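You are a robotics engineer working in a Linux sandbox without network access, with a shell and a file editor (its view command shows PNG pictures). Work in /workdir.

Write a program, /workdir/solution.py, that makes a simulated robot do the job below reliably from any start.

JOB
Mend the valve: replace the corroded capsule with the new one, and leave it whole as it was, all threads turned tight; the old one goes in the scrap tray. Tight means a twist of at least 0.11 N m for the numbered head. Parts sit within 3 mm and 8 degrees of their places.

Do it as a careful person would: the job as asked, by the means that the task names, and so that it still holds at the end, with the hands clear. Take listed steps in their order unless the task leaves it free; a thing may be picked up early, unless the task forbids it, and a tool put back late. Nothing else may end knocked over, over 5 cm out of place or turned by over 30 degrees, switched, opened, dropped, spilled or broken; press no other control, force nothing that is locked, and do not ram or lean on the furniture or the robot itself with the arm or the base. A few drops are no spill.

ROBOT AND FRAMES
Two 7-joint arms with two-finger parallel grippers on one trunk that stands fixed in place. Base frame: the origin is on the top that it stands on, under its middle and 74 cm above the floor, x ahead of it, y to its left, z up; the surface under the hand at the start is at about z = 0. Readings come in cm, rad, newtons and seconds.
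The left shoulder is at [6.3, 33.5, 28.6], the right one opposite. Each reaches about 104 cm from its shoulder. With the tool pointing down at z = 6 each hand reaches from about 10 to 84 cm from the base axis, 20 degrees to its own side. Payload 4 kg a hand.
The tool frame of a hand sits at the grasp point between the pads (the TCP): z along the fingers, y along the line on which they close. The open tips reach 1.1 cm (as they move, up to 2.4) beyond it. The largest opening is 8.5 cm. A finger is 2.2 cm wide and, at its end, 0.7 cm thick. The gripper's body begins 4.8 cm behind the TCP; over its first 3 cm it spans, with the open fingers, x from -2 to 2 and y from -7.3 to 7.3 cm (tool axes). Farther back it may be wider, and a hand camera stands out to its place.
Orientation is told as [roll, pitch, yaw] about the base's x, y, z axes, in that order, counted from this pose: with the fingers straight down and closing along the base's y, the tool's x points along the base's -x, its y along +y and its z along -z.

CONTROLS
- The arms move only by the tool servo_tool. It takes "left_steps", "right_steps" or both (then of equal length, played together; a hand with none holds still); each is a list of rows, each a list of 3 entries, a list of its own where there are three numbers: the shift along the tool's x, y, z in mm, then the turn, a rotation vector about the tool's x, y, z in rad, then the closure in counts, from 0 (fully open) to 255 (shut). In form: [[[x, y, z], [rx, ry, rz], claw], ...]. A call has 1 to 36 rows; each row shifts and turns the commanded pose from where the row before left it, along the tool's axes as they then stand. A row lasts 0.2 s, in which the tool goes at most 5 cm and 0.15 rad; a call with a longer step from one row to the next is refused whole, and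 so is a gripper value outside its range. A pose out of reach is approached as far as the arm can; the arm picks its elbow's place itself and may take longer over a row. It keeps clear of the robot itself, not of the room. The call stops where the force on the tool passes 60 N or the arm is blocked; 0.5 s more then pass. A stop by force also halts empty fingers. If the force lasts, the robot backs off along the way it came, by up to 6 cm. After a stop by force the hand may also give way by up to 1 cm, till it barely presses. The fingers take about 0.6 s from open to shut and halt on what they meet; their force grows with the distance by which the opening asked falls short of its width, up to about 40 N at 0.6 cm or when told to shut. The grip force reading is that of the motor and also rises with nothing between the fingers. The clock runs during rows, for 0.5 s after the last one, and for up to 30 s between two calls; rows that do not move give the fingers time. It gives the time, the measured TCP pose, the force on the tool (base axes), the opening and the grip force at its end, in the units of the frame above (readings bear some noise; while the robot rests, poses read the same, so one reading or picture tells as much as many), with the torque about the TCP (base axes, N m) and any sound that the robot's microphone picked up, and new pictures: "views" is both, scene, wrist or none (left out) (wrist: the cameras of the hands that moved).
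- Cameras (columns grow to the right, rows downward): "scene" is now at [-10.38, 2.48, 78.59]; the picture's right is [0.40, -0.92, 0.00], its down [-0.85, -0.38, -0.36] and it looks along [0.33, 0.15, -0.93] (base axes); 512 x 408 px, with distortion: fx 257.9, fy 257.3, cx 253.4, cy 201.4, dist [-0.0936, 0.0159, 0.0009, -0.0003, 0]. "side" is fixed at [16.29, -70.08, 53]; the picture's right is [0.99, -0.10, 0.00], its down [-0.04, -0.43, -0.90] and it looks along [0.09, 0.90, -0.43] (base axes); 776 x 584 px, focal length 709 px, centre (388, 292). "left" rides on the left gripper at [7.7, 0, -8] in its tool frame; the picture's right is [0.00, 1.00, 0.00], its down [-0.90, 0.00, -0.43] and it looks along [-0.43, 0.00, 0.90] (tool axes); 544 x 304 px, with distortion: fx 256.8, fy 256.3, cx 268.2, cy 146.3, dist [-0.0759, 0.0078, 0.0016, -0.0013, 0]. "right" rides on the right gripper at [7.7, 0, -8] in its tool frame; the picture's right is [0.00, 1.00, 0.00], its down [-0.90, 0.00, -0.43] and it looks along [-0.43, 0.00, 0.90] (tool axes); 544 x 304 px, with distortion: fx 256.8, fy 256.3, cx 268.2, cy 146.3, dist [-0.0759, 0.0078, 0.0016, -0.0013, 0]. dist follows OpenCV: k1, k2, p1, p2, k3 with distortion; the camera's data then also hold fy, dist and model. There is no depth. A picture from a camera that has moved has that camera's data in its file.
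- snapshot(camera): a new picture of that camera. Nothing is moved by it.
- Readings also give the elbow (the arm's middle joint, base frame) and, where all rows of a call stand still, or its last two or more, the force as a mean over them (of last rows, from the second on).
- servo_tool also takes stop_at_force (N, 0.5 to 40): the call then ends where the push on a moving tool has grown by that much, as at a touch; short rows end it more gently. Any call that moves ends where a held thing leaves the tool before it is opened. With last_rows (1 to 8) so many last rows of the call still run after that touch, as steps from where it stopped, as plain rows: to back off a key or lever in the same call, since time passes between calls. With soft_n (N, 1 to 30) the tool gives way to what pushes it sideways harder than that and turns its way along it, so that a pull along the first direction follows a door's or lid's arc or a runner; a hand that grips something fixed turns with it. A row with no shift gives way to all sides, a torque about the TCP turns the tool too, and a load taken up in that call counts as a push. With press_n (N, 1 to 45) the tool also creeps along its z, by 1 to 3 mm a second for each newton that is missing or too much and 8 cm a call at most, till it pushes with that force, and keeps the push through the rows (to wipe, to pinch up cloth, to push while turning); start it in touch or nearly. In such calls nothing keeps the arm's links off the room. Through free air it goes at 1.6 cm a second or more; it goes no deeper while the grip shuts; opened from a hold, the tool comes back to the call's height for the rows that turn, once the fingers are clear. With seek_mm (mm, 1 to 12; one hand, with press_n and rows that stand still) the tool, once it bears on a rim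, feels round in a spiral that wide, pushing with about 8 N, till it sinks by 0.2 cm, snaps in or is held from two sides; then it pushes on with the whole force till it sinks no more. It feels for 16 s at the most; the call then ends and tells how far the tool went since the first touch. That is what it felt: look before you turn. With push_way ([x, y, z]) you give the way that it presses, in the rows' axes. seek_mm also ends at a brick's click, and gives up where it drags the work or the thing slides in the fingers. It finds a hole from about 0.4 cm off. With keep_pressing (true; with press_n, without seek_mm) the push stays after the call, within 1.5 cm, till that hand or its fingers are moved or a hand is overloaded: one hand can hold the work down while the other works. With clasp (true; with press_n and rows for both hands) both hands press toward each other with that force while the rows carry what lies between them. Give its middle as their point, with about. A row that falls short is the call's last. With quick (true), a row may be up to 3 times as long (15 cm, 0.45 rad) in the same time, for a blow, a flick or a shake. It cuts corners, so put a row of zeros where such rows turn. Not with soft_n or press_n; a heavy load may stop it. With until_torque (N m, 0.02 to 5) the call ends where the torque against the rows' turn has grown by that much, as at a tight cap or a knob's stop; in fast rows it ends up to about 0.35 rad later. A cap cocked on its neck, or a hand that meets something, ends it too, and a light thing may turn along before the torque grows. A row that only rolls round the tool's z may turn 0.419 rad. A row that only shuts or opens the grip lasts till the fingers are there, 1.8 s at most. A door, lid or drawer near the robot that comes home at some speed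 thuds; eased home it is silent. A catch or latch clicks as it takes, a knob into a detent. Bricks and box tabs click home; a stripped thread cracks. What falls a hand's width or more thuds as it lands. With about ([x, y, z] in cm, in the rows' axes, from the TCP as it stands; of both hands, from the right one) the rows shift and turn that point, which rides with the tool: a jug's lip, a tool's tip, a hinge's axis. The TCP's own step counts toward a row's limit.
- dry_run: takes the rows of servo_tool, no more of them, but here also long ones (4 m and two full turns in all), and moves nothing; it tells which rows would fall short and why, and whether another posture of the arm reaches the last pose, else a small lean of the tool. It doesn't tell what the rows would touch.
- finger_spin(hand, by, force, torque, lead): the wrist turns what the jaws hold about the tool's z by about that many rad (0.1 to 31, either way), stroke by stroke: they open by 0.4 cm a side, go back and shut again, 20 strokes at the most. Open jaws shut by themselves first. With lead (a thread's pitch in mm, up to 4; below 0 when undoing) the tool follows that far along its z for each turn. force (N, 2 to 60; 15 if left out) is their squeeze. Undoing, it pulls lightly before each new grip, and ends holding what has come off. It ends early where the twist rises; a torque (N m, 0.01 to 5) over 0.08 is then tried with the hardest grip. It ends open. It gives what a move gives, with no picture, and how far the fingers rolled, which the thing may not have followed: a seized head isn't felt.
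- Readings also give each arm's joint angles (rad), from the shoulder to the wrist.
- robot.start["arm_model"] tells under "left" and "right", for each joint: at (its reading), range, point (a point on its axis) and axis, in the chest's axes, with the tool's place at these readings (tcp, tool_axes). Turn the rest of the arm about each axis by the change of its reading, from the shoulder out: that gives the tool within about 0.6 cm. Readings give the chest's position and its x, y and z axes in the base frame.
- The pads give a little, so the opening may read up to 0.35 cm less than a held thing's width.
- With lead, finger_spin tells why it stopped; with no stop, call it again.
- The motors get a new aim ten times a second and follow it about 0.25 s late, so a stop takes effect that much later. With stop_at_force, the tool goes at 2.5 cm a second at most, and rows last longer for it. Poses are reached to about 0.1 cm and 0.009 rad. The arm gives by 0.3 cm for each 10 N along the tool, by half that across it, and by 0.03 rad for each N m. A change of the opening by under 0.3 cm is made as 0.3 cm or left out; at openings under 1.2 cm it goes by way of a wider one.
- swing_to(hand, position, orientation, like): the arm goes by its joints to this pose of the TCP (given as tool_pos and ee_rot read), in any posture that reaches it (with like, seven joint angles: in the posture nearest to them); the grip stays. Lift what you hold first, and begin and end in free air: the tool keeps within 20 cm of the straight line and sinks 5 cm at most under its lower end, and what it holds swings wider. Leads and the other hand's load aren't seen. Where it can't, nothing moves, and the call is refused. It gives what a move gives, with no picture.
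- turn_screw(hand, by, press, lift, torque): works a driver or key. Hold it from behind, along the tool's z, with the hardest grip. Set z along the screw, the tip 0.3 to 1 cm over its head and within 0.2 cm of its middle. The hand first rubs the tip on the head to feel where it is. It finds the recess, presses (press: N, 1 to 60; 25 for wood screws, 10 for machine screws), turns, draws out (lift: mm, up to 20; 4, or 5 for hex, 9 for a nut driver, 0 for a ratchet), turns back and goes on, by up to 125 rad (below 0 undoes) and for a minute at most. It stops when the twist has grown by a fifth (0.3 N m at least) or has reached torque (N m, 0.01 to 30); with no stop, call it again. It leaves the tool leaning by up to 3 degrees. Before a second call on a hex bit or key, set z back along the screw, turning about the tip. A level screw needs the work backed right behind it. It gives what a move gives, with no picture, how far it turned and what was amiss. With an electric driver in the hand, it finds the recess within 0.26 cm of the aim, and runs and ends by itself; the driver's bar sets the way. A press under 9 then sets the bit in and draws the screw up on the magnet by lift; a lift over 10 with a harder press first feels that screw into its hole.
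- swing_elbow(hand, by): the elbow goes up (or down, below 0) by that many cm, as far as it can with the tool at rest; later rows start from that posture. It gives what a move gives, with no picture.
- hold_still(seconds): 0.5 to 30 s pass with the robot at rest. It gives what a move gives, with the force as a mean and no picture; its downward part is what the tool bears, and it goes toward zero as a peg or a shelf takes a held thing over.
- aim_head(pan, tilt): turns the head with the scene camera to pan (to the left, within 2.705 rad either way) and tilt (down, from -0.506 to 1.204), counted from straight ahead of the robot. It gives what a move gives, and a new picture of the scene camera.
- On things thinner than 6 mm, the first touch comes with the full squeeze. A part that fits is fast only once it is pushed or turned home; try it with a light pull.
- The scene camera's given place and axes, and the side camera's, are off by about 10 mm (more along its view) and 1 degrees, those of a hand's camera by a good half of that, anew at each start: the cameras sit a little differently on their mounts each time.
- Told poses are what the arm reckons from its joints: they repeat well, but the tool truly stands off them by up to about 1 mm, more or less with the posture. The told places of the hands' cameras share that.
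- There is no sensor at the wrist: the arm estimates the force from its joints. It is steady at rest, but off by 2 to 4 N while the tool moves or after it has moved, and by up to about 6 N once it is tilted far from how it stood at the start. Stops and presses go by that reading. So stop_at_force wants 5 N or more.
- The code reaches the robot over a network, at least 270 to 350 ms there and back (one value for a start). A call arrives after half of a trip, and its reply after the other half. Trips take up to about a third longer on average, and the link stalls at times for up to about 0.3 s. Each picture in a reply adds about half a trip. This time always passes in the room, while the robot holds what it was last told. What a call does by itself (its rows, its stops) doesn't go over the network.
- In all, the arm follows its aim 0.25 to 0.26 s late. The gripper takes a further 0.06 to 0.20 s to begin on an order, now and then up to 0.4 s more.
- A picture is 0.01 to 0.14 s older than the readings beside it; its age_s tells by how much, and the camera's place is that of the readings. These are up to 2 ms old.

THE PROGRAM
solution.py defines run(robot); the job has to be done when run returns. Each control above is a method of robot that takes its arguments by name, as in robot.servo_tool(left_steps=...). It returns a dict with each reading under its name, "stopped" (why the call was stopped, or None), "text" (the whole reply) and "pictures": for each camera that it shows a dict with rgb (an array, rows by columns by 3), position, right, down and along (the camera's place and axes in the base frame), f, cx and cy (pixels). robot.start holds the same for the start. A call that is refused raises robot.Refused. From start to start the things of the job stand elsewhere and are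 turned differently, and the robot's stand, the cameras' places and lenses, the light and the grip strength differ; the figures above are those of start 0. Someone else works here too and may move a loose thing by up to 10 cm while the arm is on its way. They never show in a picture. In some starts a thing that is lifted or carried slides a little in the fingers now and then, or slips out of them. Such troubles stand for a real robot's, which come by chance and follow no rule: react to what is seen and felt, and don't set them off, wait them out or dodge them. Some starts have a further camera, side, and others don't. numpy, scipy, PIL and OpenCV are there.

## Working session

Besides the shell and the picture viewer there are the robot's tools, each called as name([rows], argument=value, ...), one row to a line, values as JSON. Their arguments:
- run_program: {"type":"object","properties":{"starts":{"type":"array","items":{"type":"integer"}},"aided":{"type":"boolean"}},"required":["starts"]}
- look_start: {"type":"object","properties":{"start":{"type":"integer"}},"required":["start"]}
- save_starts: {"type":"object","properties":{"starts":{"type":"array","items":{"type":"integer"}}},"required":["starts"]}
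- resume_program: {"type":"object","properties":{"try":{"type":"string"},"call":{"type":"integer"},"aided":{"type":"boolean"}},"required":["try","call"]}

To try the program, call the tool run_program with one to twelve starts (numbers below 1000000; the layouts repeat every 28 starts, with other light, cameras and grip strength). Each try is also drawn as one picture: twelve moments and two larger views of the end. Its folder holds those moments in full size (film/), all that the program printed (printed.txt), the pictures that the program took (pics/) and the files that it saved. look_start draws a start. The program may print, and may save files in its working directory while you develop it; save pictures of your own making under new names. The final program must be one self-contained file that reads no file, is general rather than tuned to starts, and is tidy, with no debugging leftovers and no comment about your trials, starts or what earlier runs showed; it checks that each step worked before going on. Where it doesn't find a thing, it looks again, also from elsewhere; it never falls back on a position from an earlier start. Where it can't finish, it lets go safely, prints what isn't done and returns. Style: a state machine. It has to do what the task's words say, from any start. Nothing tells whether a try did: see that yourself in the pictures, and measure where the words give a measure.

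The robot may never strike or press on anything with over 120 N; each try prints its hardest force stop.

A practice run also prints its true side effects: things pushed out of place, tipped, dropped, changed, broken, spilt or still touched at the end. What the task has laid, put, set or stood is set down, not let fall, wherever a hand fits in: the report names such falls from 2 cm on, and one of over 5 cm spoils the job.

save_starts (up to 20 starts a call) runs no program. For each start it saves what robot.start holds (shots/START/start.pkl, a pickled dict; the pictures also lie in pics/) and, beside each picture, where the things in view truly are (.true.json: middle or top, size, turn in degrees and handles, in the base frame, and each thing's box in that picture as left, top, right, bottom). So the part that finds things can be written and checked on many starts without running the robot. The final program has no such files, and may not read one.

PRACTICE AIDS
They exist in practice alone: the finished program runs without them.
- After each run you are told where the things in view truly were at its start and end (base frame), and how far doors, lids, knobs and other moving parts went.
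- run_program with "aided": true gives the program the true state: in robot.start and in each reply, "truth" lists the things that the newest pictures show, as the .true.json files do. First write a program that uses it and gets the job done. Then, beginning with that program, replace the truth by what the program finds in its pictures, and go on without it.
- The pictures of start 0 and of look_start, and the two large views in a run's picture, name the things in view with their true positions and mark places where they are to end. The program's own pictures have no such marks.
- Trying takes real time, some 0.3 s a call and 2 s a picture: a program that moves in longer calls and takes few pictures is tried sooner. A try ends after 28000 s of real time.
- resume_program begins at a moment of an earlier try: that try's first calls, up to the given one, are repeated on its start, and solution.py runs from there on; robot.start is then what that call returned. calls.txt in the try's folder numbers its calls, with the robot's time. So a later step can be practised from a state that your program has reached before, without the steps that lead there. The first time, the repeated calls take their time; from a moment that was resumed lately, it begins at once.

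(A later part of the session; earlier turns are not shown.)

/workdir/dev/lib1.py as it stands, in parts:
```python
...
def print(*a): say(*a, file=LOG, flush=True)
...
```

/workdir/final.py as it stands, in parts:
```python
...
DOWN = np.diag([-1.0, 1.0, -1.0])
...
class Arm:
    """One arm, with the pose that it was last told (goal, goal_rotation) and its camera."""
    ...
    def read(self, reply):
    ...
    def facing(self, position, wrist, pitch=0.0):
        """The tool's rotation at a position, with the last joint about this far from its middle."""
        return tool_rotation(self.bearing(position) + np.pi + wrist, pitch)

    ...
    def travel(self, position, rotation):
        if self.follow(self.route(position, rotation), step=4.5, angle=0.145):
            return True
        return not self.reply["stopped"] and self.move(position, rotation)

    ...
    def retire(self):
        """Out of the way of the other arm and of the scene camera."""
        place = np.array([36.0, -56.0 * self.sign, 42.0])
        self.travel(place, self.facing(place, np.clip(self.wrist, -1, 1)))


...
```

View /workdir/runs/029_start9/film/08_822s.png

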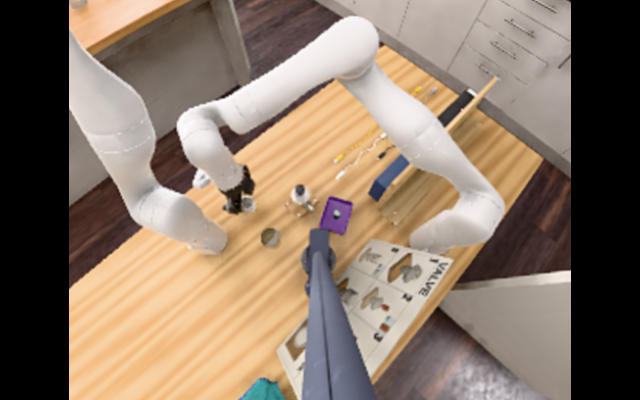

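```bash
cd /workdir && python - <<'E'
import json
for l in open('/workdir/runs/029_start9/rec.jsonl'):
    r=json.loads(l)
    print(r['clock'], r['cam'], r['right_tool_pos'], r['right_ee_rot'], r['right_elbow'], r['right_joint angles'])
E

```

```text
0.0 scene [37.65, -1.31, 29.24] [-0.002, 0.0, 0.0] [16.79, -23.5, 68.11] [0.757, 0.351, -0.037, 1.477, 0.014, 1.318, 2.346]
0.0 right [37.65, -1.31, 29.24] [-0.002, 0.0, 0.0] [16.79, -23.5, 68.11] [0.757, 0.351, -0.037, 1.477, 0.014, 1.318, 2.346]
0.0 left [37.65, -1.31, 29.24] [-0.002, 0.0, 0.0] [16.79, -23.5, 68.11] [0.757, 0.351, -0.037, 1.477, 0.014, 1.318, 2.346]
0.0 side [37.65, -1.31, 29.24] [-0.002, 0.0, 0.0] [16.79, -23.5, 68.11] [0.757, 0.351, -0.037, 1.477, 0.014, 1.318, 2.346]
13.0 scene [35.94, -56.06, 41.97] [0.0, 0.005, -2.787] [13.5, -34.11, 70.0] [-0.054, 0.169, 0.763, 1.351, -0.122, 1.665, 1.154]
None left [35.93, -56.06, 41.98] [0.0, 0.005, -2.787] [13.5, -34.11, 70.0] [-0.054, 0.169, 0.763, 1.351, -0.122, 1.665, 1.152]
None left [35.93, -56.06, 41.97] [0.0, 0.005, -2.787] [13.5, -34.11, 70.0] [-0.054, 0.169, 0.763, 1.351, -0.122, 1.665, 1.154]
None left [35.93, -56.07, 41.97] [0.0, 0.005, -2.787] [13.5, -34.11, 70.0] [-0.056, 0.169, 0.763, 1.351, -0.122, 1.665, 1.154]
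None left [35.93, -56.06, 41.98] [0.0, 0.005, -2.787] [13.5, -34.11, 70.0] [-0.054, 0.169, 0.763, 1.351, -0.122, 1.665, 1.154]
None left [35.93, -56.06, 41.97] [0.0, 0.005, -2.787] [13.5, -34.11, 70.0] [-0.056, 0.169, 0.763, 1.351, -0.122, 1.665, 1.154]
None left [35.93, -56.06, 41.98] [0.0, 0.005, -2.787] [13.5, -34.11, 70.0] [-0.054, 0.169, 0.763, 1.351, -0.122, 1.665, 1.152]
None left [35.93, -56.06, 41.98] [0.0, 0.005, -2.787] [13.5, -34.11, 70.0] [-0.054, 0.169, 0.763, 1.351, -0.122, 1.665, 1.152]
None left [35.93, -56.06, 41.98] [0.0, 0.005, -2.787] [13.5, -34.11, 70.0] [-0.056, 0.169, 0.763, 1.351, -0.122, 1.665, 1.152]
None right [18.3, 5.69, 33.05] [0.002, -0.001, -1.866] [9.33, -23.89, 69.5] [1.276, 0.232, 0.019, 1.515, -0.002, 1.395, 0.019]
None right [18.42, 4.52, 32.99] [0.002, -0.002, 0.122] [10.92, -25.6, 69.71] [1.052, 0.216, -0.25, 1.546, 0.056, 1.382, 1.958]
None right [18.43, 4.51, 32.95] [0.0, -0.005, 2.407] [7.82, -24.59, 69.79] [1.428, 0.202, 0.229, 1.56, -0.051, 1.382, -1.929]
None right [20.18, 10.18, 21.99] [0.0, 0.004, 2.408] [8.9, -15.61, 66.81] [1.438, 0.428, 0.267, 1.614, -0.119, 1.117, -1.874]
None right [20.18, 10.18, 22.03] [0.004, -0.004, 0.117] [20.49, -18.8, 65.5] [0.808, 0.511, -0.677, 1.595, 0.346, 1.152, 1.695]
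None right [18.4, 5.58, 16.49] [0.0, 0.0, -0.274] [18.89, -19.5, 66.3] [0.841, 0.468, -0.579, 1.847, 0.314, 0.922, 1.304]
None right [18.45, 5.55, 16.45] [0.002, 0.0, -1.073] [16.3, -18.99, 66.91] [0.97, 0.431, -0.391, 1.854, 0.206, 0.895, 0.609]
None right [18.44, 5.59, 16.48] [0.0, -0.003, 2.81] [10.58, -17.38, 67.4] [1.316, 0.394, 0.082, 1.866, -0.045, 0.883, -1.541]
None right [18.43, 5.54, 22.09] [-0.004, -0.002, -1.073] [15.1, -21.71, 68.1] [0.934, 0.356, -0.429, 1.752, 0.164, 1.072, 0.649]
None right [6.04, 14.01, 22.02] [0.0, 0.005, -0.764] [13.39, -14.08, 65.38] [1.229, 0.511, -0.52, 1.545, 0.265, 1.154, 0.578]
None right [6.08, 13.95, 22.08] [0.002, 0.003, -0.766] [13.19, -14.11, 65.51] [1.237, 0.508, -0.506, 1.543, 0.26, 1.155, 0.579]
None right [18.4, 5.68, 21.99] [0.001, -0.002, -0.47] [20.38, -22.6, 66.7] [0.668, 0.449, -0.836, 1.749, 0.37, 1.108, 1.049]
None right [33.01, 4.0, 21.95] [-0.002, 0.0, -1.189] [23.6, -23.19, 65.49] [0.543, 0.508, -0.602, 1.58, 0.305, 1.154, 0.74]
None right [18.44, 5.6, 22.06] [0.005, 0.002, -1.077] [17.71, -22.4, 67.59] [0.782, 0.394, -0.654, 1.756, 0.272, 1.079, 0.536]
None right [18.45, 5.63, 21.97] [-0.002, 0.0, -2.67] [13.59, -21.41, 68.29] [1.035, 0.34, -0.293, 1.761, 0.11, 1.056, -0.895]
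None right [17.98, 19.98, 22.0] [0.001, -0.002, 2.396] [12.0, -9.32, 62.8] [1.347, 0.621, 0.003, 1.269, -0.005, 1.253, -2.087]
None right [17.96, 19.99, 22.02] [0.0, 0.002, -1.784] [18.61, -10.3, 61.7] [1.087, 0.672, -0.489, 1.258, 0.311, 1.281, -0.215]
None right [17.99, 19.95, 22.02] [0.001, 0.002, 0.312] [25.91, -10.11, 57.79] [0.881, 0.817, -0.983, 1.248, 0.661, 1.403, 1.644]
None right [13.99, 19.99, 21.95] [0.0, -0.007, 0.387] [24.6, -9.21, 57.9] [0.935, 0.813, -1.018, 1.281, 0.686, 1.4, 1.618]
None right [14.01, 20.02, 21.99] [-0.002, 0.002, -1.718] [17.02, -10.0, 62.01] [1.148, 0.66, -0.499, 1.288, 0.311, 1.271, -0.225]
None right [13.89, 19.96, 21.94] [-0.005, 0.0, 2.468] [10.19, -9.6, 63.31] [1.415, 0.6, -0.01, 1.309, 0.009, 1.229, -2.101]
None right [18.47, 5.61, 22.09] [0.002, 0.004, -1.068] [18.31, -22.5, 67.39] [0.749, 0.405, -0.698, 1.752, 0.29, 1.087, 0.531]
None right [18.5, 5.61, 21.99] [0.004, 0.0, -1.07] [18.2, -22.4, 67.4] [0.757, 0.405, -0.688, 1.752, 0.29, 1.086, 0.529]
None right [18.49, 5.65, 22.01] [-0.003, -0.002, -2.667] [13.9, -21.5, 68.29] [1.011, 0.342, -0.321, 1.759, 0.117, 1.058, -0.897]
None right [22.07, 19.98, 22.06] [0.002, -0.004, 2.332] [13.9, -9.01, 62.18] [1.276, 0.644, 0.007, 1.223, -0.009, 1.274, -2.077]
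None right [22.03, 19.99, 22.01] [0.002, -0.002, -1.854] [20.62, -10.38, 60.91] [1.019, 0.703, -0.504, 1.208, 0.33, 1.311, -0.218]
None right [22.01, 19.96, 21.98] [0.0, 0.0, 0.244] [27.5, -10.69, 57.11] [0.829, 0.84, -0.983, 1.203, 0.675, 1.424, 1.656]
None right [29.05, 4.56, 21.99] [0.004, -0.002, -0.012] [28.7, -25.28, 63.19] [0.367, 0.618, -1.056, 1.634, 0.567, 1.225, 1.587]
None right [29.05, 4.54, 22.02] [0.0, -0.002, -2.11] [20.31, -22.3, 66.71] [0.675, 0.447, -0.497, 1.639, 0.23, 1.119, -0.202]
None right [29.07, 4.59, 22.0] [0.003, -0.004, 2.07] [15.07, -19.5, 67.4] [1.011, 0.396, -0.005, 1.653, -0.002, 1.094, -2.087]
None right [18.41, 5.67, 21.99] [-0.007, -0.002, -1.075] [19.8, -22.3, 66.91] [0.698, 0.438, -0.785, 1.742, 0.337, 1.11, 0.476]
None right [18.46, 5.61, 22.08] [0.005, 0.002, -1.074] [19.51, -22.58, 67.1] [0.7, 0.426, -0.78, 1.752, 0.337, 1.096, 0.478]
None right [14.18, -5.53, 21.99] [0.0, -0.002, -2.639] [8.8, -31.09, 70.5] [0.78, 0.087, -0.529, 2.089, 0.052, 0.977, -0.833]
None right [14.23, -5.61, 22.06] [-0.001, 0.0, -2.637] [8.72, -31.2, 70.5] [0.785, 0.084, -0.52, 2.091, 0.049, 0.977, -0.826]
None right [33.15, 17.98, 21.93] [-0.005, -0.005, -1.253] [27.6, -12.29, 58.11] [0.785, 0.801, -0.66, 1.084, 0.463, 1.401, 0.518]
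None right [33.09, 17.85, 8.2] [0.0, -0.002, 0.146] [34.69, -11.4, 50.61] [0.667, 1.033, -0.894, 1.292, 0.808, 1.185, 1.679]
None right [33.11, 17.9, 4.06] [0.0, -0.002, 0.146] [35.3, -10.39, 48.59] [0.677, 1.087, -0.857, 1.318, 0.845, 1.108, 1.653]
None right [18.43, 5.54, 16.56] [-0.004, 0.002, -1.068] [21.89, -20.1, 65.41] [0.719, 0.517, -0.766, 1.841, 0.428, 0.958, 0.401]
None right [18.42, 5.63, 21.98] [-0.003, 0.0, -1.075] [20.11, -22.5, 66.81] [0.682, 0.442, -0.808, 1.747, 0.349, 1.107, 0.464]
None right [28.92, 4.65, 21.99] [-0.002, -0.002, -0.005] [28.7, -25.11, 63.1] [0.372, 0.621, -1.056, 1.63, 0.569, 1.232, 1.592]
None right [28.94, 4.63, 22.0] [-0.003, -0.001, -2.103] [20.4, -22.31, 66.71] [0.674, 0.447, -0.501, 1.641, 0.229, 1.115, -0.195]
None right [28.88, 4.56, 21.96] [-0.005, 0.002, 2.073] [15.19, -19.8, 67.5] [0.995, 0.393, -0.038, 1.662, 0.021, 1.086, -2.108]
None right [30.64, 4.34, 5.31] [0.004, -0.351, 2.974] [31.0, -15.7, 57.7] [0.623, 0.81, -0.269, 1.646, -0.124, 0.906, -0.913]
None right [29.59, 4.56, 2.82] [0.004, -0.351, 2.974] [31.49, -14.58, 56.49] [0.641, 0.848, -0.267, 1.677, -0.127, 0.834, -0.913]
None right [32.59, 10.23, 22.11] [-0.001, 1.101, -1.283] [43.31, -46.9, 42.29] [-0.328, 1.253, -1.477, 2.026, 0.696, 0.316, 0.693]
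None right [18.47, 5.56, 22.04] [0.004, 0.002, -1.063] [26.4, -22.91, 64.01] [0.501, 0.585, -1.166, 1.745, 0.579, 1.201, 0.251]
None right [18.46, 5.55, 22.01] [-0.004, 0.002, -2.667] [18.99, -22.6, 67.19] [0.721, 0.415, -0.74, 1.754, 0.311, 1.089, -1.089]
None right [32.57, 10.19, 21.91] [0.0, 0.0, 2.073] [21.2, -16.81, 64.28] [0.843, 0.56, -0.286, 1.41, 0.162, 1.194, -2.217]
None right [32.62, 10.17, 22.02] [0.002, -0.002, -2.103] [28.29, -19.59, 61.69] [0.569, 0.675, -0.81, 1.393, 0.492, 1.281, -0.37]
None right [32.53, 10.14, 21.98] [0.004, 0.002, -0.012] [36.3, -21.11, 55.29] [0.407, 0.899, -1.309, 1.395, 0.86, 1.477, 1.456]
None right [42.05, -3.8, 22.02] [-0.002, 0.005, -0.347] [36.5, -34.39, 57.59] [-0.012, 0.826, -1.325, 1.545, 0.801, 1.408, 1.424]
None right [42.03, -3.77, 22.01] [0.0, 0.0, -2.447] [28.4, -29.81, 64.09] [0.173, 0.578, -0.813, 1.555, 0.438, 1.199, -0.372]
None right [42.03, -3.77, 22.01] [-0.005, 0.0, 1.735] [22.5, -24.61, 66.41] [0.504, 0.459, -0.262, 1.573, 0.131, 1.122, -2.204]
None right [41.98, -4.33, 21.97] [-0.001, -0.004, 3.054] [25.49, -28.01, 65.5] [0.284, 0.508, -0.586, 1.573, 0.297, 1.152, -1.023]
None right [40.71, -3.33, 6.18] [0.005, 0.552, 3.044] [23.0, -13.31, 61.71] [0.88, 0.668, -0.211, 2.128, 1.443, 0.63, -2.457]
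None right [42.75, -3.52, 2.97] [0.003, 0.552, 3.044] [25.22, -11.51, 59.19] [0.86, 0.757, -0.171, 2.105, 1.587, 0.595, -2.567]
None right [31.57, 12.64, 22.08] [-0.002, -0.551, -0.908] [25.3, -5.31, 53.71] [0.983, 0.941, -0.812, 1.038, 0.932, 1.857, 0.578]
None right [30.87, 13.56, 17.77] [0.007, -0.546, -0.906] [25.79, -4.01, 51.8] [0.993, 0.997, -0.812, 1.082, 0.955, 1.789, 0.515]
None right [31.9, 12.26, 22.09] [-0.002, 0.005, 0.017] [35.7, -18.9, 54.78] [0.475, 0.913, -1.281, 1.326, 0.859, 1.501, 1.485]
None right [31.9, 12.22, 22.04] [-0.005, -0.004, -2.082] [28.59, -17.98, 60.79] [0.613, 0.71, -0.815, 1.335, 0.508, 1.311, -0.375]
None right [31.91, 12.21, 22.0] [0.005, 0.0, 2.105] [21.61, -15.39, 63.5] [0.869, 0.597, -0.309, 1.346, 0.18, 1.229, -2.225]
None right [31.88, 12.26, 5.37] [0.0, -0.002, -1.281] [35.28, -14.4, 52.5] [0.586, 0.977, -0.855, 1.541, 0.831, 1.018, 0.18]
None right [31.81, 12.2, 2.65] [0.002, 0.0, -1.281] [36.0, -13.69, 50.89] [0.593, 1.023, -0.84, 1.559, 0.88, 0.972, 0.145]
None right [18.4, 5.65, 16.98] [-0.004, 0.005, -1.073] [28.08, -20.8, 62.3] [0.543, 0.656, -1.103, 1.829, 0.658, 1.08, 0.173]
None right [18.4, 5.69, 21.99] [0.003, 0.0, -1.073] [26.1, -22.68, 64.1] [0.515, 0.579, -1.148, 1.744, 0.569, 1.197, 0.248]
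None right [13.98, 19.99, 21.93] [-0.005, 0.0, 0.389] [28.81, -7.61, 53.21] [0.869, 0.96, -1.318, 1.271, 0.916, 1.55, 1.48]
None right [14.0, 19.98, 21.97] [0.0, -0.002, -1.712] [31.1, -6.1, 49.09] [0.852, 1.077, -1.527, 1.272, 1.084, 1.676, -0.709]
None right [13.93, 20.0, 21.96] [-0.001, -0.003, 2.469] [26.58, -8.69, 56.1] [0.895, 0.873, -1.15, 1.279, 0.78, 1.452, -2.642]
None right [12.89, 25.44, 8.73] [0.0, -0.346, 2.431] [34.41, -8.18, 47.19] [0.742, 1.126, -1.157, 1.466, 0.89, 0.937, -2.66]
None right [11.59, 26.65, 3.84] [0.003, -0.351, 2.431] [33.68, -5.71, 44.72] [0.799, 1.19, -1.079, 1.456, 0.925, 0.846, -2.677]
None right [18.4, 5.62, 21.94] [0.002, 0.0, -1.067] [39.59, -17.21, 48.51] [0.475, 1.093, -1.803, 1.744, 1.056, 1.693, -0.232]
None right [18.42, 5.67, 21.95] [0.0, 0.001, -2.67] [33.9, -21.19, 57.79] [0.436, 0.819, -1.494, 1.742, 0.833, 1.4, -1.611]
None right [18.36, 19.96, 21.98] [0.002, -0.005, 2.391] [27.0, -10.1, 57.0] [0.855, 0.845, -1.045, 1.244, 0.707, 1.426, -2.58]
None right [18.34, 20.01, 21.96] [-0.002, -0.004, -1.789] [31.91, -8.19, 50.49] [0.794, 1.037, -1.435, 1.234, 1.021, 1.63, -0.654]
None right [18.35, 19.98, 21.97] [-0.002, 0.004, 0.305] [33.49, -6.91, 46.9] [0.792, 1.136, -1.611, 1.234, 1.166, 1.747, 1.375]
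None right [17.04, 22.51, 8.46] [0.002, -0.004, -1.759] [31.29, -4.52, 46.51] [0.869, 1.145, -1.175, 1.326, 1.045, 1.33, -0.66]
None right [16.95, 22.44, 3.32] [0.002, -0.002, -1.759] [31.89, -3.5, 43.8] [0.874, 1.215, -1.131, 1.365, 1.107, 1.248, -0.698]
None right [40.13, 5.87, 22.01] [-0.002, 1.199, -1.468] [42.4, -54.11, 30.7] [-0.497, 1.536, -1.658, 2.037, 1.216, 0.452, 0.305]
None right [43.09, -0.31, 21.92] [0.01, 1.199, 2.463] [23.3, -4.8, 54.68] [1.038, 0.909, -0.429, 1.527, -1.916, -1.791, 0.565]
None right [41.65, 0.85, 21.98] [0.012, 1.194, 2.464] [21.9, -3.91, 54.51] [1.087, 0.913, -0.405, 1.497, -1.95, -1.798, 0.574]
None left [36.1, -56.04, 41.97] [0.0, -0.002, 1.494] [9.41, -39.69, 70.0] [-1.016, 0.185, -0.461, 1.312, -3.06, -1.662, 2.065]
None left [36.1, -56.04, 41.97] [0.0, -0.002, 1.494] [9.41, -39.69, 70.0] [-1.016, 0.185, -0.461, 1.312, -3.06, -1.662, 2.065]
None left [36.1, -56.04, 41.97] [0.0, -0.002, 1.494] [9.41, -39.69, 70.0] [-1.016, 0.185, -0.461, 1.312, -3.06, -1.662, 2.065]
None left [36.1, -56.04, 41.97] [0.0, -0.002, 1.494] [9.41, -39.69, 70.0] [-1.016, 0.185, -0.461, 1.312, -3.06, -1.662, 2.065]
None left [36.1, -56.04, 41.97] [0.0, -0.002, 1.494] [9.41, -39.69, 70.0] [-1.016, 0.185, -0.461, 1.312, -3.06, -1.662, 2.065]
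None left [36.1, -56.04, 41.97] [0.0, -0.002, 1.494] [9.41, -39.69, 70.0] [-1.016, 0.185, -0.461, 1.312, -3.06, -1.662, 2.065]
None left [36.09, -56.05, 41.96] [0.0, -0.002, 1.494] [9.41, -39.69, 70.0] [-1.016, 0.185, -0.461, 1.312, -3.06, -1.662, 2.065]
None left [36.1, -56.04, 41.97] [0.0, -0.002, 1.494] [9.41, -39.69, 70.0] [-1.016, 0.185, -0.461, 1.312, -3.06, -1.663, 2.065]
None left [36.1, -56.04, 41.97] [0.0, -0.002, 1.494] [9.41, -39.69, 70.0] [-1.016, 0.185, -0.461, 1.312, -3.06, -1.662, 2.065]
None left [36.1, -56.04, 41.97] [0.0, -0.002, 1.494] [9.41, -39.69, 70.0] [-1.016, 0.185, -0.461, 1.312, -3.06, -1.662, 2.065]
None left [36.1, -56.04, 41.97] [0.0, -0.002, 1.494] [9.41, -39.69, 70.0] [-1.016, 0.185, -0.461, 1.312, -3.06, -1.662, 2.065]
None left [36.1, -56.04, 41.97] [0.0, -0.002, 1.494] [9.41, -39.69, 70.0] [-1.016, 0.185, -0.461, 1.312, -3.06, -1.662, 2.065]
None left [36.1, -56.04, 41.97] [0.0, -0.002, 1.494] [9.41, -39.69, 70.0] [-1.016, 0.185, -0.461, 1.312, -3.06, -1.662, 2.065]
None left [36.1, -56.03, 41.97] [0.0, -0.002, 1.494] [9.41, -39.69, 70.0] [-1.016, 0.185, -0.461, 1.312, -3.06, -1.662, 2.065]
None left [36.1, -56.04, 41.97] [0.0, -0.002, 1.494] [9.41, -39.69, 70.0] [-1.016, 0.185, -0.461, 1.312, -3.06, -1.662, 2.065]
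None left [36.1, -56.04, 41.97] [0.0, -0.002, 1.494] [9.41, -39.69, 70.0] [-1.016, 0.185, -0.461, 1.312, -3.06, -1.662, 2.065]
None right [24.88, 9.41, 29.86] [-0.002, 0.002, -1.4] [36.92, -18.71, 53.3] [0.471, 0.958, -1.714, 1.381, -2.162, -1.794, 2.918]
None right [12.18, 14.83, 15.51] [0.003, 0.002, -1.092] [34.39, -7.51, 46.3] [0.763, 1.152, -1.566, 1.592, -1.986, -1.557, 2.84]
None right [10.57, 14.58, 21.69] [0.005, 0.002, -0.714] [32.8, -1.79, 37.61] [0.895, 1.368, -2.049, 1.515, -1.765, -2.049, 3.061]
None right [14.0, 13.97, 21.99] [0.004, -0.002, -1.735] [34.8, -8.91, 47.59] [0.731, 1.115, -1.707, 1.504, -2.019, -1.726, 2.246]
None right [14.04, 14.0, 22.04] [-0.003, -0.002, 2.454] [29.9, -12.99, 56.9] [0.731, 0.848, -1.328, 1.508, -2.313, -1.429, 0.363]
None right [5.89, 14.14, 11.52] [-0.004, 0.0, -1.565] [32.41, -2.99, 41.79] [0.881, 1.265, -1.606, 1.676, -1.88, -1.569, 2.155]
None right [5.85, 14.19, 4.61] [-0.004, 0.0, -1.565] [32.9, -1.91, 37.8] [0.885, 1.365, -1.51, 1.73, -1.766, -1.475, 2.117]
None right [18.53, 5.74, 19.83] [-0.001, -0.004, -1.871] [40.1, -16.8, 47.31] [0.478, 1.124, -1.775, 1.773, -2.054, -1.665, 2.091]
None right [18.49, 5.63, 21.96] [0.002, 0.0, -1.071] [40.6, -15.0, 44.48] [0.515, 1.197, -1.92, 1.745, -2.011, -1.824, 2.827]
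None right [14.22, -5.38, 21.98] [0.005, -0.002, -1.046] [41.4, -19.9, 47.31] [0.394, 1.124, -2.065, 2.079, -2.204, -1.74, 2.595]
```

```bash
cd /workdir && cat > /tmp/el.py <<'E'
import json,glob,sys,numpy as np
for d in sorted(glob.glob('/workdir/runs/%s*'%sys.argv[1])):
    try: R=[json.loads(l) for l in open(d+'/rec.jsonl')]
    except: continue
    out=[]
    for s in ('left','right'):
        q=np.array([r[s+'_joint angles'] for r in R if r['cam']==s]); e=np.array([r[s+'_elbow'] for r in R if r['cam']==s])
        t=abs(np.sin(q[:,1])*np.sin(q[:,2]))
        out.append('%s n%3d tilt max %.2f >.6:%2d elbow z min %.0f q6 min %.2f'%(s[0],len(q),t.max(),(t>.6).sum(),e[:,2].min(),q[:,5].min()))
    print(d.split('/')[-1].ljust(12),' | '.join(out))
E
python /tmp/el.py 02[4-9]
```

```text
024_start0   l n  9 tilt max 0.35 >.6: 0 elbow z min 67 q6 min 0.77 | r n  9 tilt max 0.52 >.6: 0 elbow z min 60 q6 min 0.95
024_start20  l n  9 tilt max 0.67 >.6: 1 elbow z min 60 q6 min 0.82 | r n  9 tilt max 0.48 >.6: 0 elbow z min 63 q6 min 0.89
024_start21  l n  9 tilt max 0.32 >.6: 0 elbow z min 62 q6 min 0.98 | r n  9 tilt max 0.68 >.6: 1 elbow z min 58 q6 min 0.79
025_start0   l n  9 tilt max 0.35 >.6: 0 elbow z min 67 q6 min 0.77 | r n 39 tilt max 0.52 >.6: 0 elbow z min 61 q6 min 0.95
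025_start20  l n  9 tilt max 0.59 >.6: 0 elbow z min 62 q6 min 0.81 | r n 53 tilt max 0.61 >.6: 1 elbow z min 52 q6 min 0.26
025_start21  l n 46 tilt max 0.32 >.6: 0 elbow z min 58 q6 min 0.37 | r n  9 tilt max 0.68 >.6: 1 elbow z min 58 q6 min 0.79
026_start0   l n  9 tilt max 0.35 >.6: 0 elbow z min 67 q6 min 0.77 | r n 43 tilt max 0.52 >.6: 0 elbow z min 54 q6 min 0.51
026_start18  l n 66 tilt max 0.68 >.6: 4 elbow z min 51 q6 min 0.51 | r n 33 tilt max 0.44 >.6: 0 elbow z min 56 q6 min 0.31
026_start21  l n 34 tilt max 0.37 >.6: 0 elbow z min 56 q6 min 0.98 | r n 23 tilt max 0.69 >.6: 1 elbow z min 52 q6 min 0.61
026_start4   l n  9 tilt max 0.66 >.6: 1 elbow z min 59 q6 min 0.81 | r n 45 tilt max 0.51 >.6: 0 elbow z min 54 q6 min 0.31
026_start5   l n  9 tilt max 0.68 >.6: 2 elbow z min 59 q6 min 0.84 | r n 42 tilt max 0.47 >.6: 0 elbow z min 56 q6 min 0.32
026_start7   l n  9 tilt max 0.10 >.6: 0 elbow z min 69 q6 min 0.77 | r n 46 tilt max 0.56 >.6: 0 elbow z min 53 q6 min 0.30
027_start1   l n 68 tilt max 0.74 >.6: 3 elbow z min 46 q6 min -1.10 | r n 31 tilt max 0.41 >.6: 0 elbow z min 64 q6 min 0.34
027_start10  l n 76 tilt max 0.98 >.6: 6 elbow z min 38 q6 min -0.09 | r n 68 tilt max 0.88 >.6: 9 elbow z min 39 q6 min -2.05
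027_start11  l n 25 tilt max 0.28 >.6: 0 elbow z min 58 q6 min 0.68 | r n 47 tilt max 0.60 >.6: 1 elbow z min 60 q6 min 0.46
027_start2   l n 91 tilt max 0.88 >.6: 6 elbow z min 41 q6 min -0.86 | r n  9 tilt max 0.33 >.6: 0 elbow z min 68 q6 min 0.78
027_start3   l n  9 tilt max 0.46 >.6: 0 elbow z min 65 q6 min 0.78 | r n129 tilt max 0.88 >.6: 6 elbow z min 47 q6 min 0.20
027_start6   l n116 tilt max 0.50 >.6: 0 elbow z min 54 q6 min 0.28 | r n  9 tilt max 0.81 >.6: 3 elbow z min 54 q6 min 0.87
027_start8   l n 84 tilt max 0.52 >.6: 0 elbow z min 59 q6 min 0.86 | r n  9 tilt max 0.82 >.6: 4 elbow z min 53 q6 min 0.89
027_start9   l n  9 tilt max 0.67 >.6: 1 elbow z min 59 q6 min 0.82 | r n 33 tilt max 0.35 >.6: 0 elbow z min 63 q6 min 0.88
028_start1   l n409 tilt max 0.85 >.6:64 elbow z min 46 q6 min 0.73 | r n 27 tilt max 0.76 >.6: 3 elbow z min 56 q6 min 0.80
028_start2   l n164 tilt max 0.91 >.6:32 elbow z min 43 q6 min 0.22 | r n 91 tilt max 0.99 >.6:36 elbow z min 26 q6 min -2.05
028_start3   l n405 tilt max 0.71 >.6:10 elbow z min 53 q6 min 0.78 | r n 84 tilt max 0.74 >.6: 2 elbow z min 56 q6 min 0.27
028_start6   l n147 tilt max 0.99 >.6:33 elbow z min 34 q6 min -0.60 | r n 19 tilt max 0.84 >.6:11 elbow z min 49 q6 min 0.87
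029_start10  l n 33 tilt max 0.56 >.6: 0 elbow z min 61 q6 min 0.44 | r n 47 tilt max 0.73 >.6: 2 elbow z min 55 q6 min 0.12
029_start11  l n 86 tilt max 0.95 >.6:15 elbow z min 36 q6 min -0.78 | r n 50 tilt max 0.67 >.6: 2 elbow z min 58 q6 min 0.68
029_start12  l n 39 tilt max 0.88 >.6: 6 elbow z min 34 q6 min 0.29 | r n 63 tilt max 0.51 >.6: 0 elbow z min 59 q6 min 0.56
029_start13  l n  9 tilt max 0.26 >.6: 0 elbow z min 67 q6 min 0.85 | r n 95 tilt max 0.98 >.6:29 elbow z min 37 q6 min 0.24
029_start8   l n101 tilt max 0.79 >.6: 4 elbow z min 42 q6 min 0.28 | r n 90 tilt max 0.88 >.6:11 elbow z min 47 q6 min 0.23
029_start9   l n 25 tilt max 0.92 >.6:14 elbow z min 42 q6 min 0.44 | r n 91 tilt max 1.00 >.6:35 elbow z min 31 q6 min -2.05
```

```bash
cd /workdir && cat > /tmp/x.py <<'E'


def run(robot):
    a = Arm(robot, 'right'); b = Arm(robot, 'left'); b.retire()
    def show(t):
        r = a.reply; q = r['right_joint angles']
        extra = [l[:200] for l in r['text'].split('\n') if not l.startswith(('left_', 'right_', 'chest', 'head pan', 'clock', 'right joints', 'left joints'))]
        print(t, r['clock'], r['right_tool_pos'], r['right_ee_rot'], 'elb', r['right_elbow'], q, round(abs(np.sin(q[1])*np.sin(q[2])), 2), extra)
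    def go(p, w, pitch=0):
        p = np.array(p, float); a.travel(p, a.facing(p, w, pitch)); show(f'go {w} {pitch}')
    def up(by=30):
        a.read(robot.swing_elbow(hand='right', by=by)); show('up')
    go([18, 18, 26], 2.1); up(); go([18, 18, 26], -2.1); up(); up()
    go([40, 5, 26], 0.8, 1.2); up(); go([40, 5, 26], 0.8, 0); up()
    go([32, 11, 26], 1.0, 1.2); up()
    go([43, 0, 26], -1.4, 1.2); up(); go([30, 5, 26], 0, 0); up()
    go([33, 0, 26], 0, 1.2); up(); go([30, 5, 26], 0, 0)
    try:
        p = np.array([36.0, -56.0, 42.0]); R = a.facing(p, 0)
        a.read(robot.swing_to(hand='right', position=p.tolist(), orientation=Rotation.from_matrix(R @ DOWN).as_euler('xyz').tolist(), like=[0.65, 0.2, 0, 1.35, 0, 1.6, 0])); show('swing')
    except robot.Refused as e: print('refused', e)
    print(robot.start['arm_model']['right'])
E
cat final.py /tmp/x.py > solution.py
```

```text
(no output)
```

run_program(starts=[0], aided=true)

```text
start 0: the program ran to its end; ended at 86 s after 23 calls; force stops 0; side effects: none; picture: runs/030_start0/film.png
truly, at the start (base frame, cm): capsule middle [31.3, 9.0, 1.6], turned -56.0 degrees; numbered head middle [23.0, 9.0, 10.9], turned -90.0 degrees; tamper guard middle [23.0, 9.0, 10.8], turned -90.0 degrees; scrap top [18.2, -3.4, 0.4], turned -100.0 degrees; leaflet middle [56.0, -2.5, 13.3], turned -77.0 degrees; black lead plug middle [29.6, 41.4, 0.7], turned 180.0 degrees; white lead middle [24.6, 37.0, 0.3]; white lead plug middle [24.8, 48.5, 0.7], turned 0.0 degrees; white lead plug middle [24.8, 25.6, 0.7], turned -180.0 degrees; scrap tray middle [18.2, -3.4, 1.1], turned -100.0 degrees; grey lead plug middle [24.8, 57.3, 0.7], turned 180.0 degrees; yellow lead plug middle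 [20.0, 29.7, 0.7], turned 180.0 degrees
truly, at the end (base frame, cm): capsule middle [31.3, 9.0, 1.6], turned -56.0 degrees; numbered head middle [23.0, 9.0, 10.9], turned -90.0 degrees; tamper guard middle [23.0, 9.0, 10.8], turned -90.0 degrees; scrap top [18.2, -3.4, 0.4], turned -100.0 degrees; grey lead plug middle [24.8, 57.3, 0.7], turned 180.0 degrees; white lead plug middle [24.8, 48.5, 0.7], turned 0.0 degrees; black lead plug middle [29.6, 41.4, 0.7], turned 180.0 degrees
23.09, 62.6] [0.433, 0.63, -0.007, 1.878, 1.831, -1.293, -0.66] 0.0 []
up 47.8 [31.99, 11.03, 25.96] [0.005, 1.197, -1.087] elb [28.72, -23.1, 62.59] [0.433, 0.63, -0.005, 1.878, 1.833, -1.293, -0.661] 0.0 ['right hand out of reach, approached as far as the arm can: row 1']
go -1.4 1.2 55.3 [42.99, -0.03, 25.94] [0.007, 1.196, 2.491] elb [22.2, -6.7, 57.2] [1.037, 0.831, -0.445, 1.531, -1.909, -1.81, 0.642] 0.32 []
up 56.7 [43.03, 0.01, 26.01] [0.007, 1.199, 2.49] elb [19.91, -6.09, 57.8] [1.112, 0.806, -0.311, 1.531, -1.965, -1.738, 0.672] 0.22 ['right hand out of reach, approached as far as the arm can: row 1']
go 0 0 61.6 [30.01, 4.97, 25.98] [-0.005, -0.003, -2.126] elb [28.0, -25.6, 63.7] [0.36, 0.597, -1.075, 1.518, -2.615, -1.346, 2.676] 0.49 []
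up 63.9 [30.0, 4.96, 25.99] [-0.004, -0.003, -2.126] elb [19.21, -22.69, 67.19] [0.7, 0.417, -0.447, 1.531, -2.96, -1.239, 2.985] 0.18 ['right hand out of reach, approached as far as the arm can: row 1']
go 0 1.2 69.2 [32.51, 1.08, 26.08] [-0.002, 0.928, -2.215] elb [6.89, -32.7, 70.7] [0.942, 0.017, 0.063, 2.531, -3.018, 0.337, 3.053] 0.0 ['right hand out of reach, approached as far as the arm can: row 1 (row 1: joint 4, 5, 7 at its end (1 is at the shoulder); short by 0.4 cm and 0.087 rad)']
up 70.4 [32.51, 1.09, 26.08] [-0.002, 0.928, -2.215] elb [6.89, -32.7, 70.7] [0.942, 0.017, 0.063, 2.531, -3.018, 0.337, 3.053] 0.0 ['right hand out of reach, approached as far as the arm can: row 1']
go 0 0 74.6 [29.93, 4.96, 26.03] [0.0, 0.002, -2.128] elb [19.28, -22.79, 67.2] [0.691, 0.415, -0.464, 1.536, -2.95, -1.234, 2.972] 0.18 []
swing 86.0 [35.96, -56.0, 41.98] [-0.002, -0.003, 2.494] elb [13.3, -34.5, 70.0] [-0.115, 0.168, 0.684, 1.344, -0.108, 1.67, 0.134] 0.11 []
{'at': [0.33528, 0.40282, -0.36338, 1.30219, 0.14085, 1.46136, 2.45428], 'range': [[-3.05433, 3.05433], [-2.19911, 2.19911], [-3.05433, 3.05433], [0.03491, 2.53073], [-3.05433, 3.05433], [-2.04204, 2.04204], [-3.05433, 3.05433]], 'point': [[6.0, -33.0, -12.83], [6.18, -33.51, 0.0], [14.18, -31.4, 19.36], [21.57, -28.19, 38.8], [37.19, -14.55, 36.61], [45.32, -7.86, 35.46], [45.32, -7.84, 18.71]], 'axis': [[0.0, 0.0, 1.0], [-0.329, 0.9443, 0.0], [-0.3702, -0.129, -0.9199], [-0.6163, 0.7751, 0.1393], [-0.7684, -0.6306, 0.1091], [-0.6344, 0.773, -0.0002], [-0.0003, 0.0001, 1.0]], 'slides': [False, False, False, False, False, False, False], 'tcp': [45.32, -7.84, 4.51], 'tool_axes': [[-1.0, 0.0, -0.0003], [0.0, 1.0, -0.0001], [0.0003, -0.0001, -1.0]]}
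```

```bash
cd /workdir && head -12 runs/030_start0/printed.txt | cut -c1-330; cat runs/030_start0/calls.txt | cut -c1-120
```

```text
go 2.1 0 9.4 [17.99, 18.08, 25.93] [0.002, 0.0, 0.302] elb [17.69, -12.71, 63.51] [1.072, 0.597, -0.482, 1.255, 0.271, 1.349, 1.904] 0.26 []
up 11.0 [17.98, 18.06, 25.97] [0.002, 0.0, 0.304] elb [15.31, -12.5, 64.11] [1.169, 0.569, -0.297, 1.26, 0.162, 1.333, 1.984] 0.16 ['right hand out of reach, approached as far as the arm can: row 1']
go -2.1 0 20.9 [17.94, 17.99, 26.05] [0.002, 0.005, 2.388] elb [2.89, -8.9, 62.91] [1.726, 0.606, 0.702, 1.281, -0.379, 1.391, -1.799] 0.37 []
up 23.1 [17.99, 18.0, 26.01] [0.0, 0.004, 2.389] elb [10.5, -11.49, 64.5] [1.391, 0.546, 0.091, 1.267, -0.044, 1.33, -2.056] 0.05 ['right hand out of reach, approached as far as the arm can: row 1']
up 24.2 [18.02, 18.0, 25.99] [0.002, 0.005, 2.389] elb [10.5, -11.49, 64.5] [1.391, 0.548, 0.091, 1.265, -0.045, 1.333, -2.054] 0.05 ['right hand out of reach, approached as far as the arm can: row 1']
go 0.8 1.2 33.2 [40.05, 5.03, 26.0] [-0.004, 1.204, -1.494] elb [38.01, -53.3, 46.91] [-0.538, 1.136, -1.403, 2.049, 3.005, -0.22, -1.682] 0.89 []
up 38.3 [40.02, 5.06, 26.01] [-0.004, 1.204, -1.494] elb [27.5, -28.29, 64.51] [0.237, 0.55, -0.012, 2.075, 1.618, -1.164, -0.559] 0.01 ['right hand out of reach, approached as far as the arm can: row 1']
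go 0.8 0 41.8 [40.08, 5.06, 26.03] [0.005, 0.003, -1.49] elb [16.5, -14.41, 64.89] [1.086, 0.525, 0.414, 1.337, 2.932, -1.316, -2.161] 0.2 []
up 43.0 [40.06, 5.05, 26.02] [0.003, 0.003, -1.49] elb [16.5, -14.41, 64.89] [1.086, 0.525, 0.414, 1.339, 2.93, -1.316, -2.159] 0.2 ['right hand out of reach, approached as far as the arm can: row 1']
go 1.0 1.2 46.6 [31.99, 11.02, 25.96] [0.005, 1.199, -1.087] elb [28.79, -23.09, 62.6] [0.433, 0.63, -0.007, 1.878, 1.831, -1.293, -0.66] 0.0 []
up 47.8 [31.99, 11.03, 25.96] [0.005, 1.197, -1.087] elb [28.72, -23.1, 62.59] [0.433, 0.63, -0.005, 1.878, 1.833, -1.293, -0.661] 0.0 ['right hand out of reach, approached as far as the arm can: row 1']
go -1.4 1.2 55.3 [42.99, -0.03, 25.94] [0.007, 1.196, 2.491] elb [22.2, -6.7, 57.2] [1.037, 0.831, -0.445, 1.531, -1.909, -1.81, 0.642] 0.32 []
1 5.3 s servo_tool
2 9.4 s servo_tool
3 11.0 s swing_elbow
4 19.0 s servo_tool
5 20.9 s servo_tool
6 23.1 s swing_elbow
7 24.2 s swing_elbow
8 33.2 s servo_tool
9 38.3 s swing_elbow
10 41.8 s servo_tool
11 43.0 s swing_elbow
12 46.6 s servo_tool
13 47.8 s swing_elbow
14 55.3 s servo_tool
15 56.7 s swing_elbow
16 61.6 s servo_tool
17 63.9 s swing_elbow
18 67.9 s servo_tool
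19 69.2 s servo_tool
20 70.4 s swing_elbow
21 72.1 s servo_tool
22 74.6 s servo_tool
23 86.0 s swing_to
```

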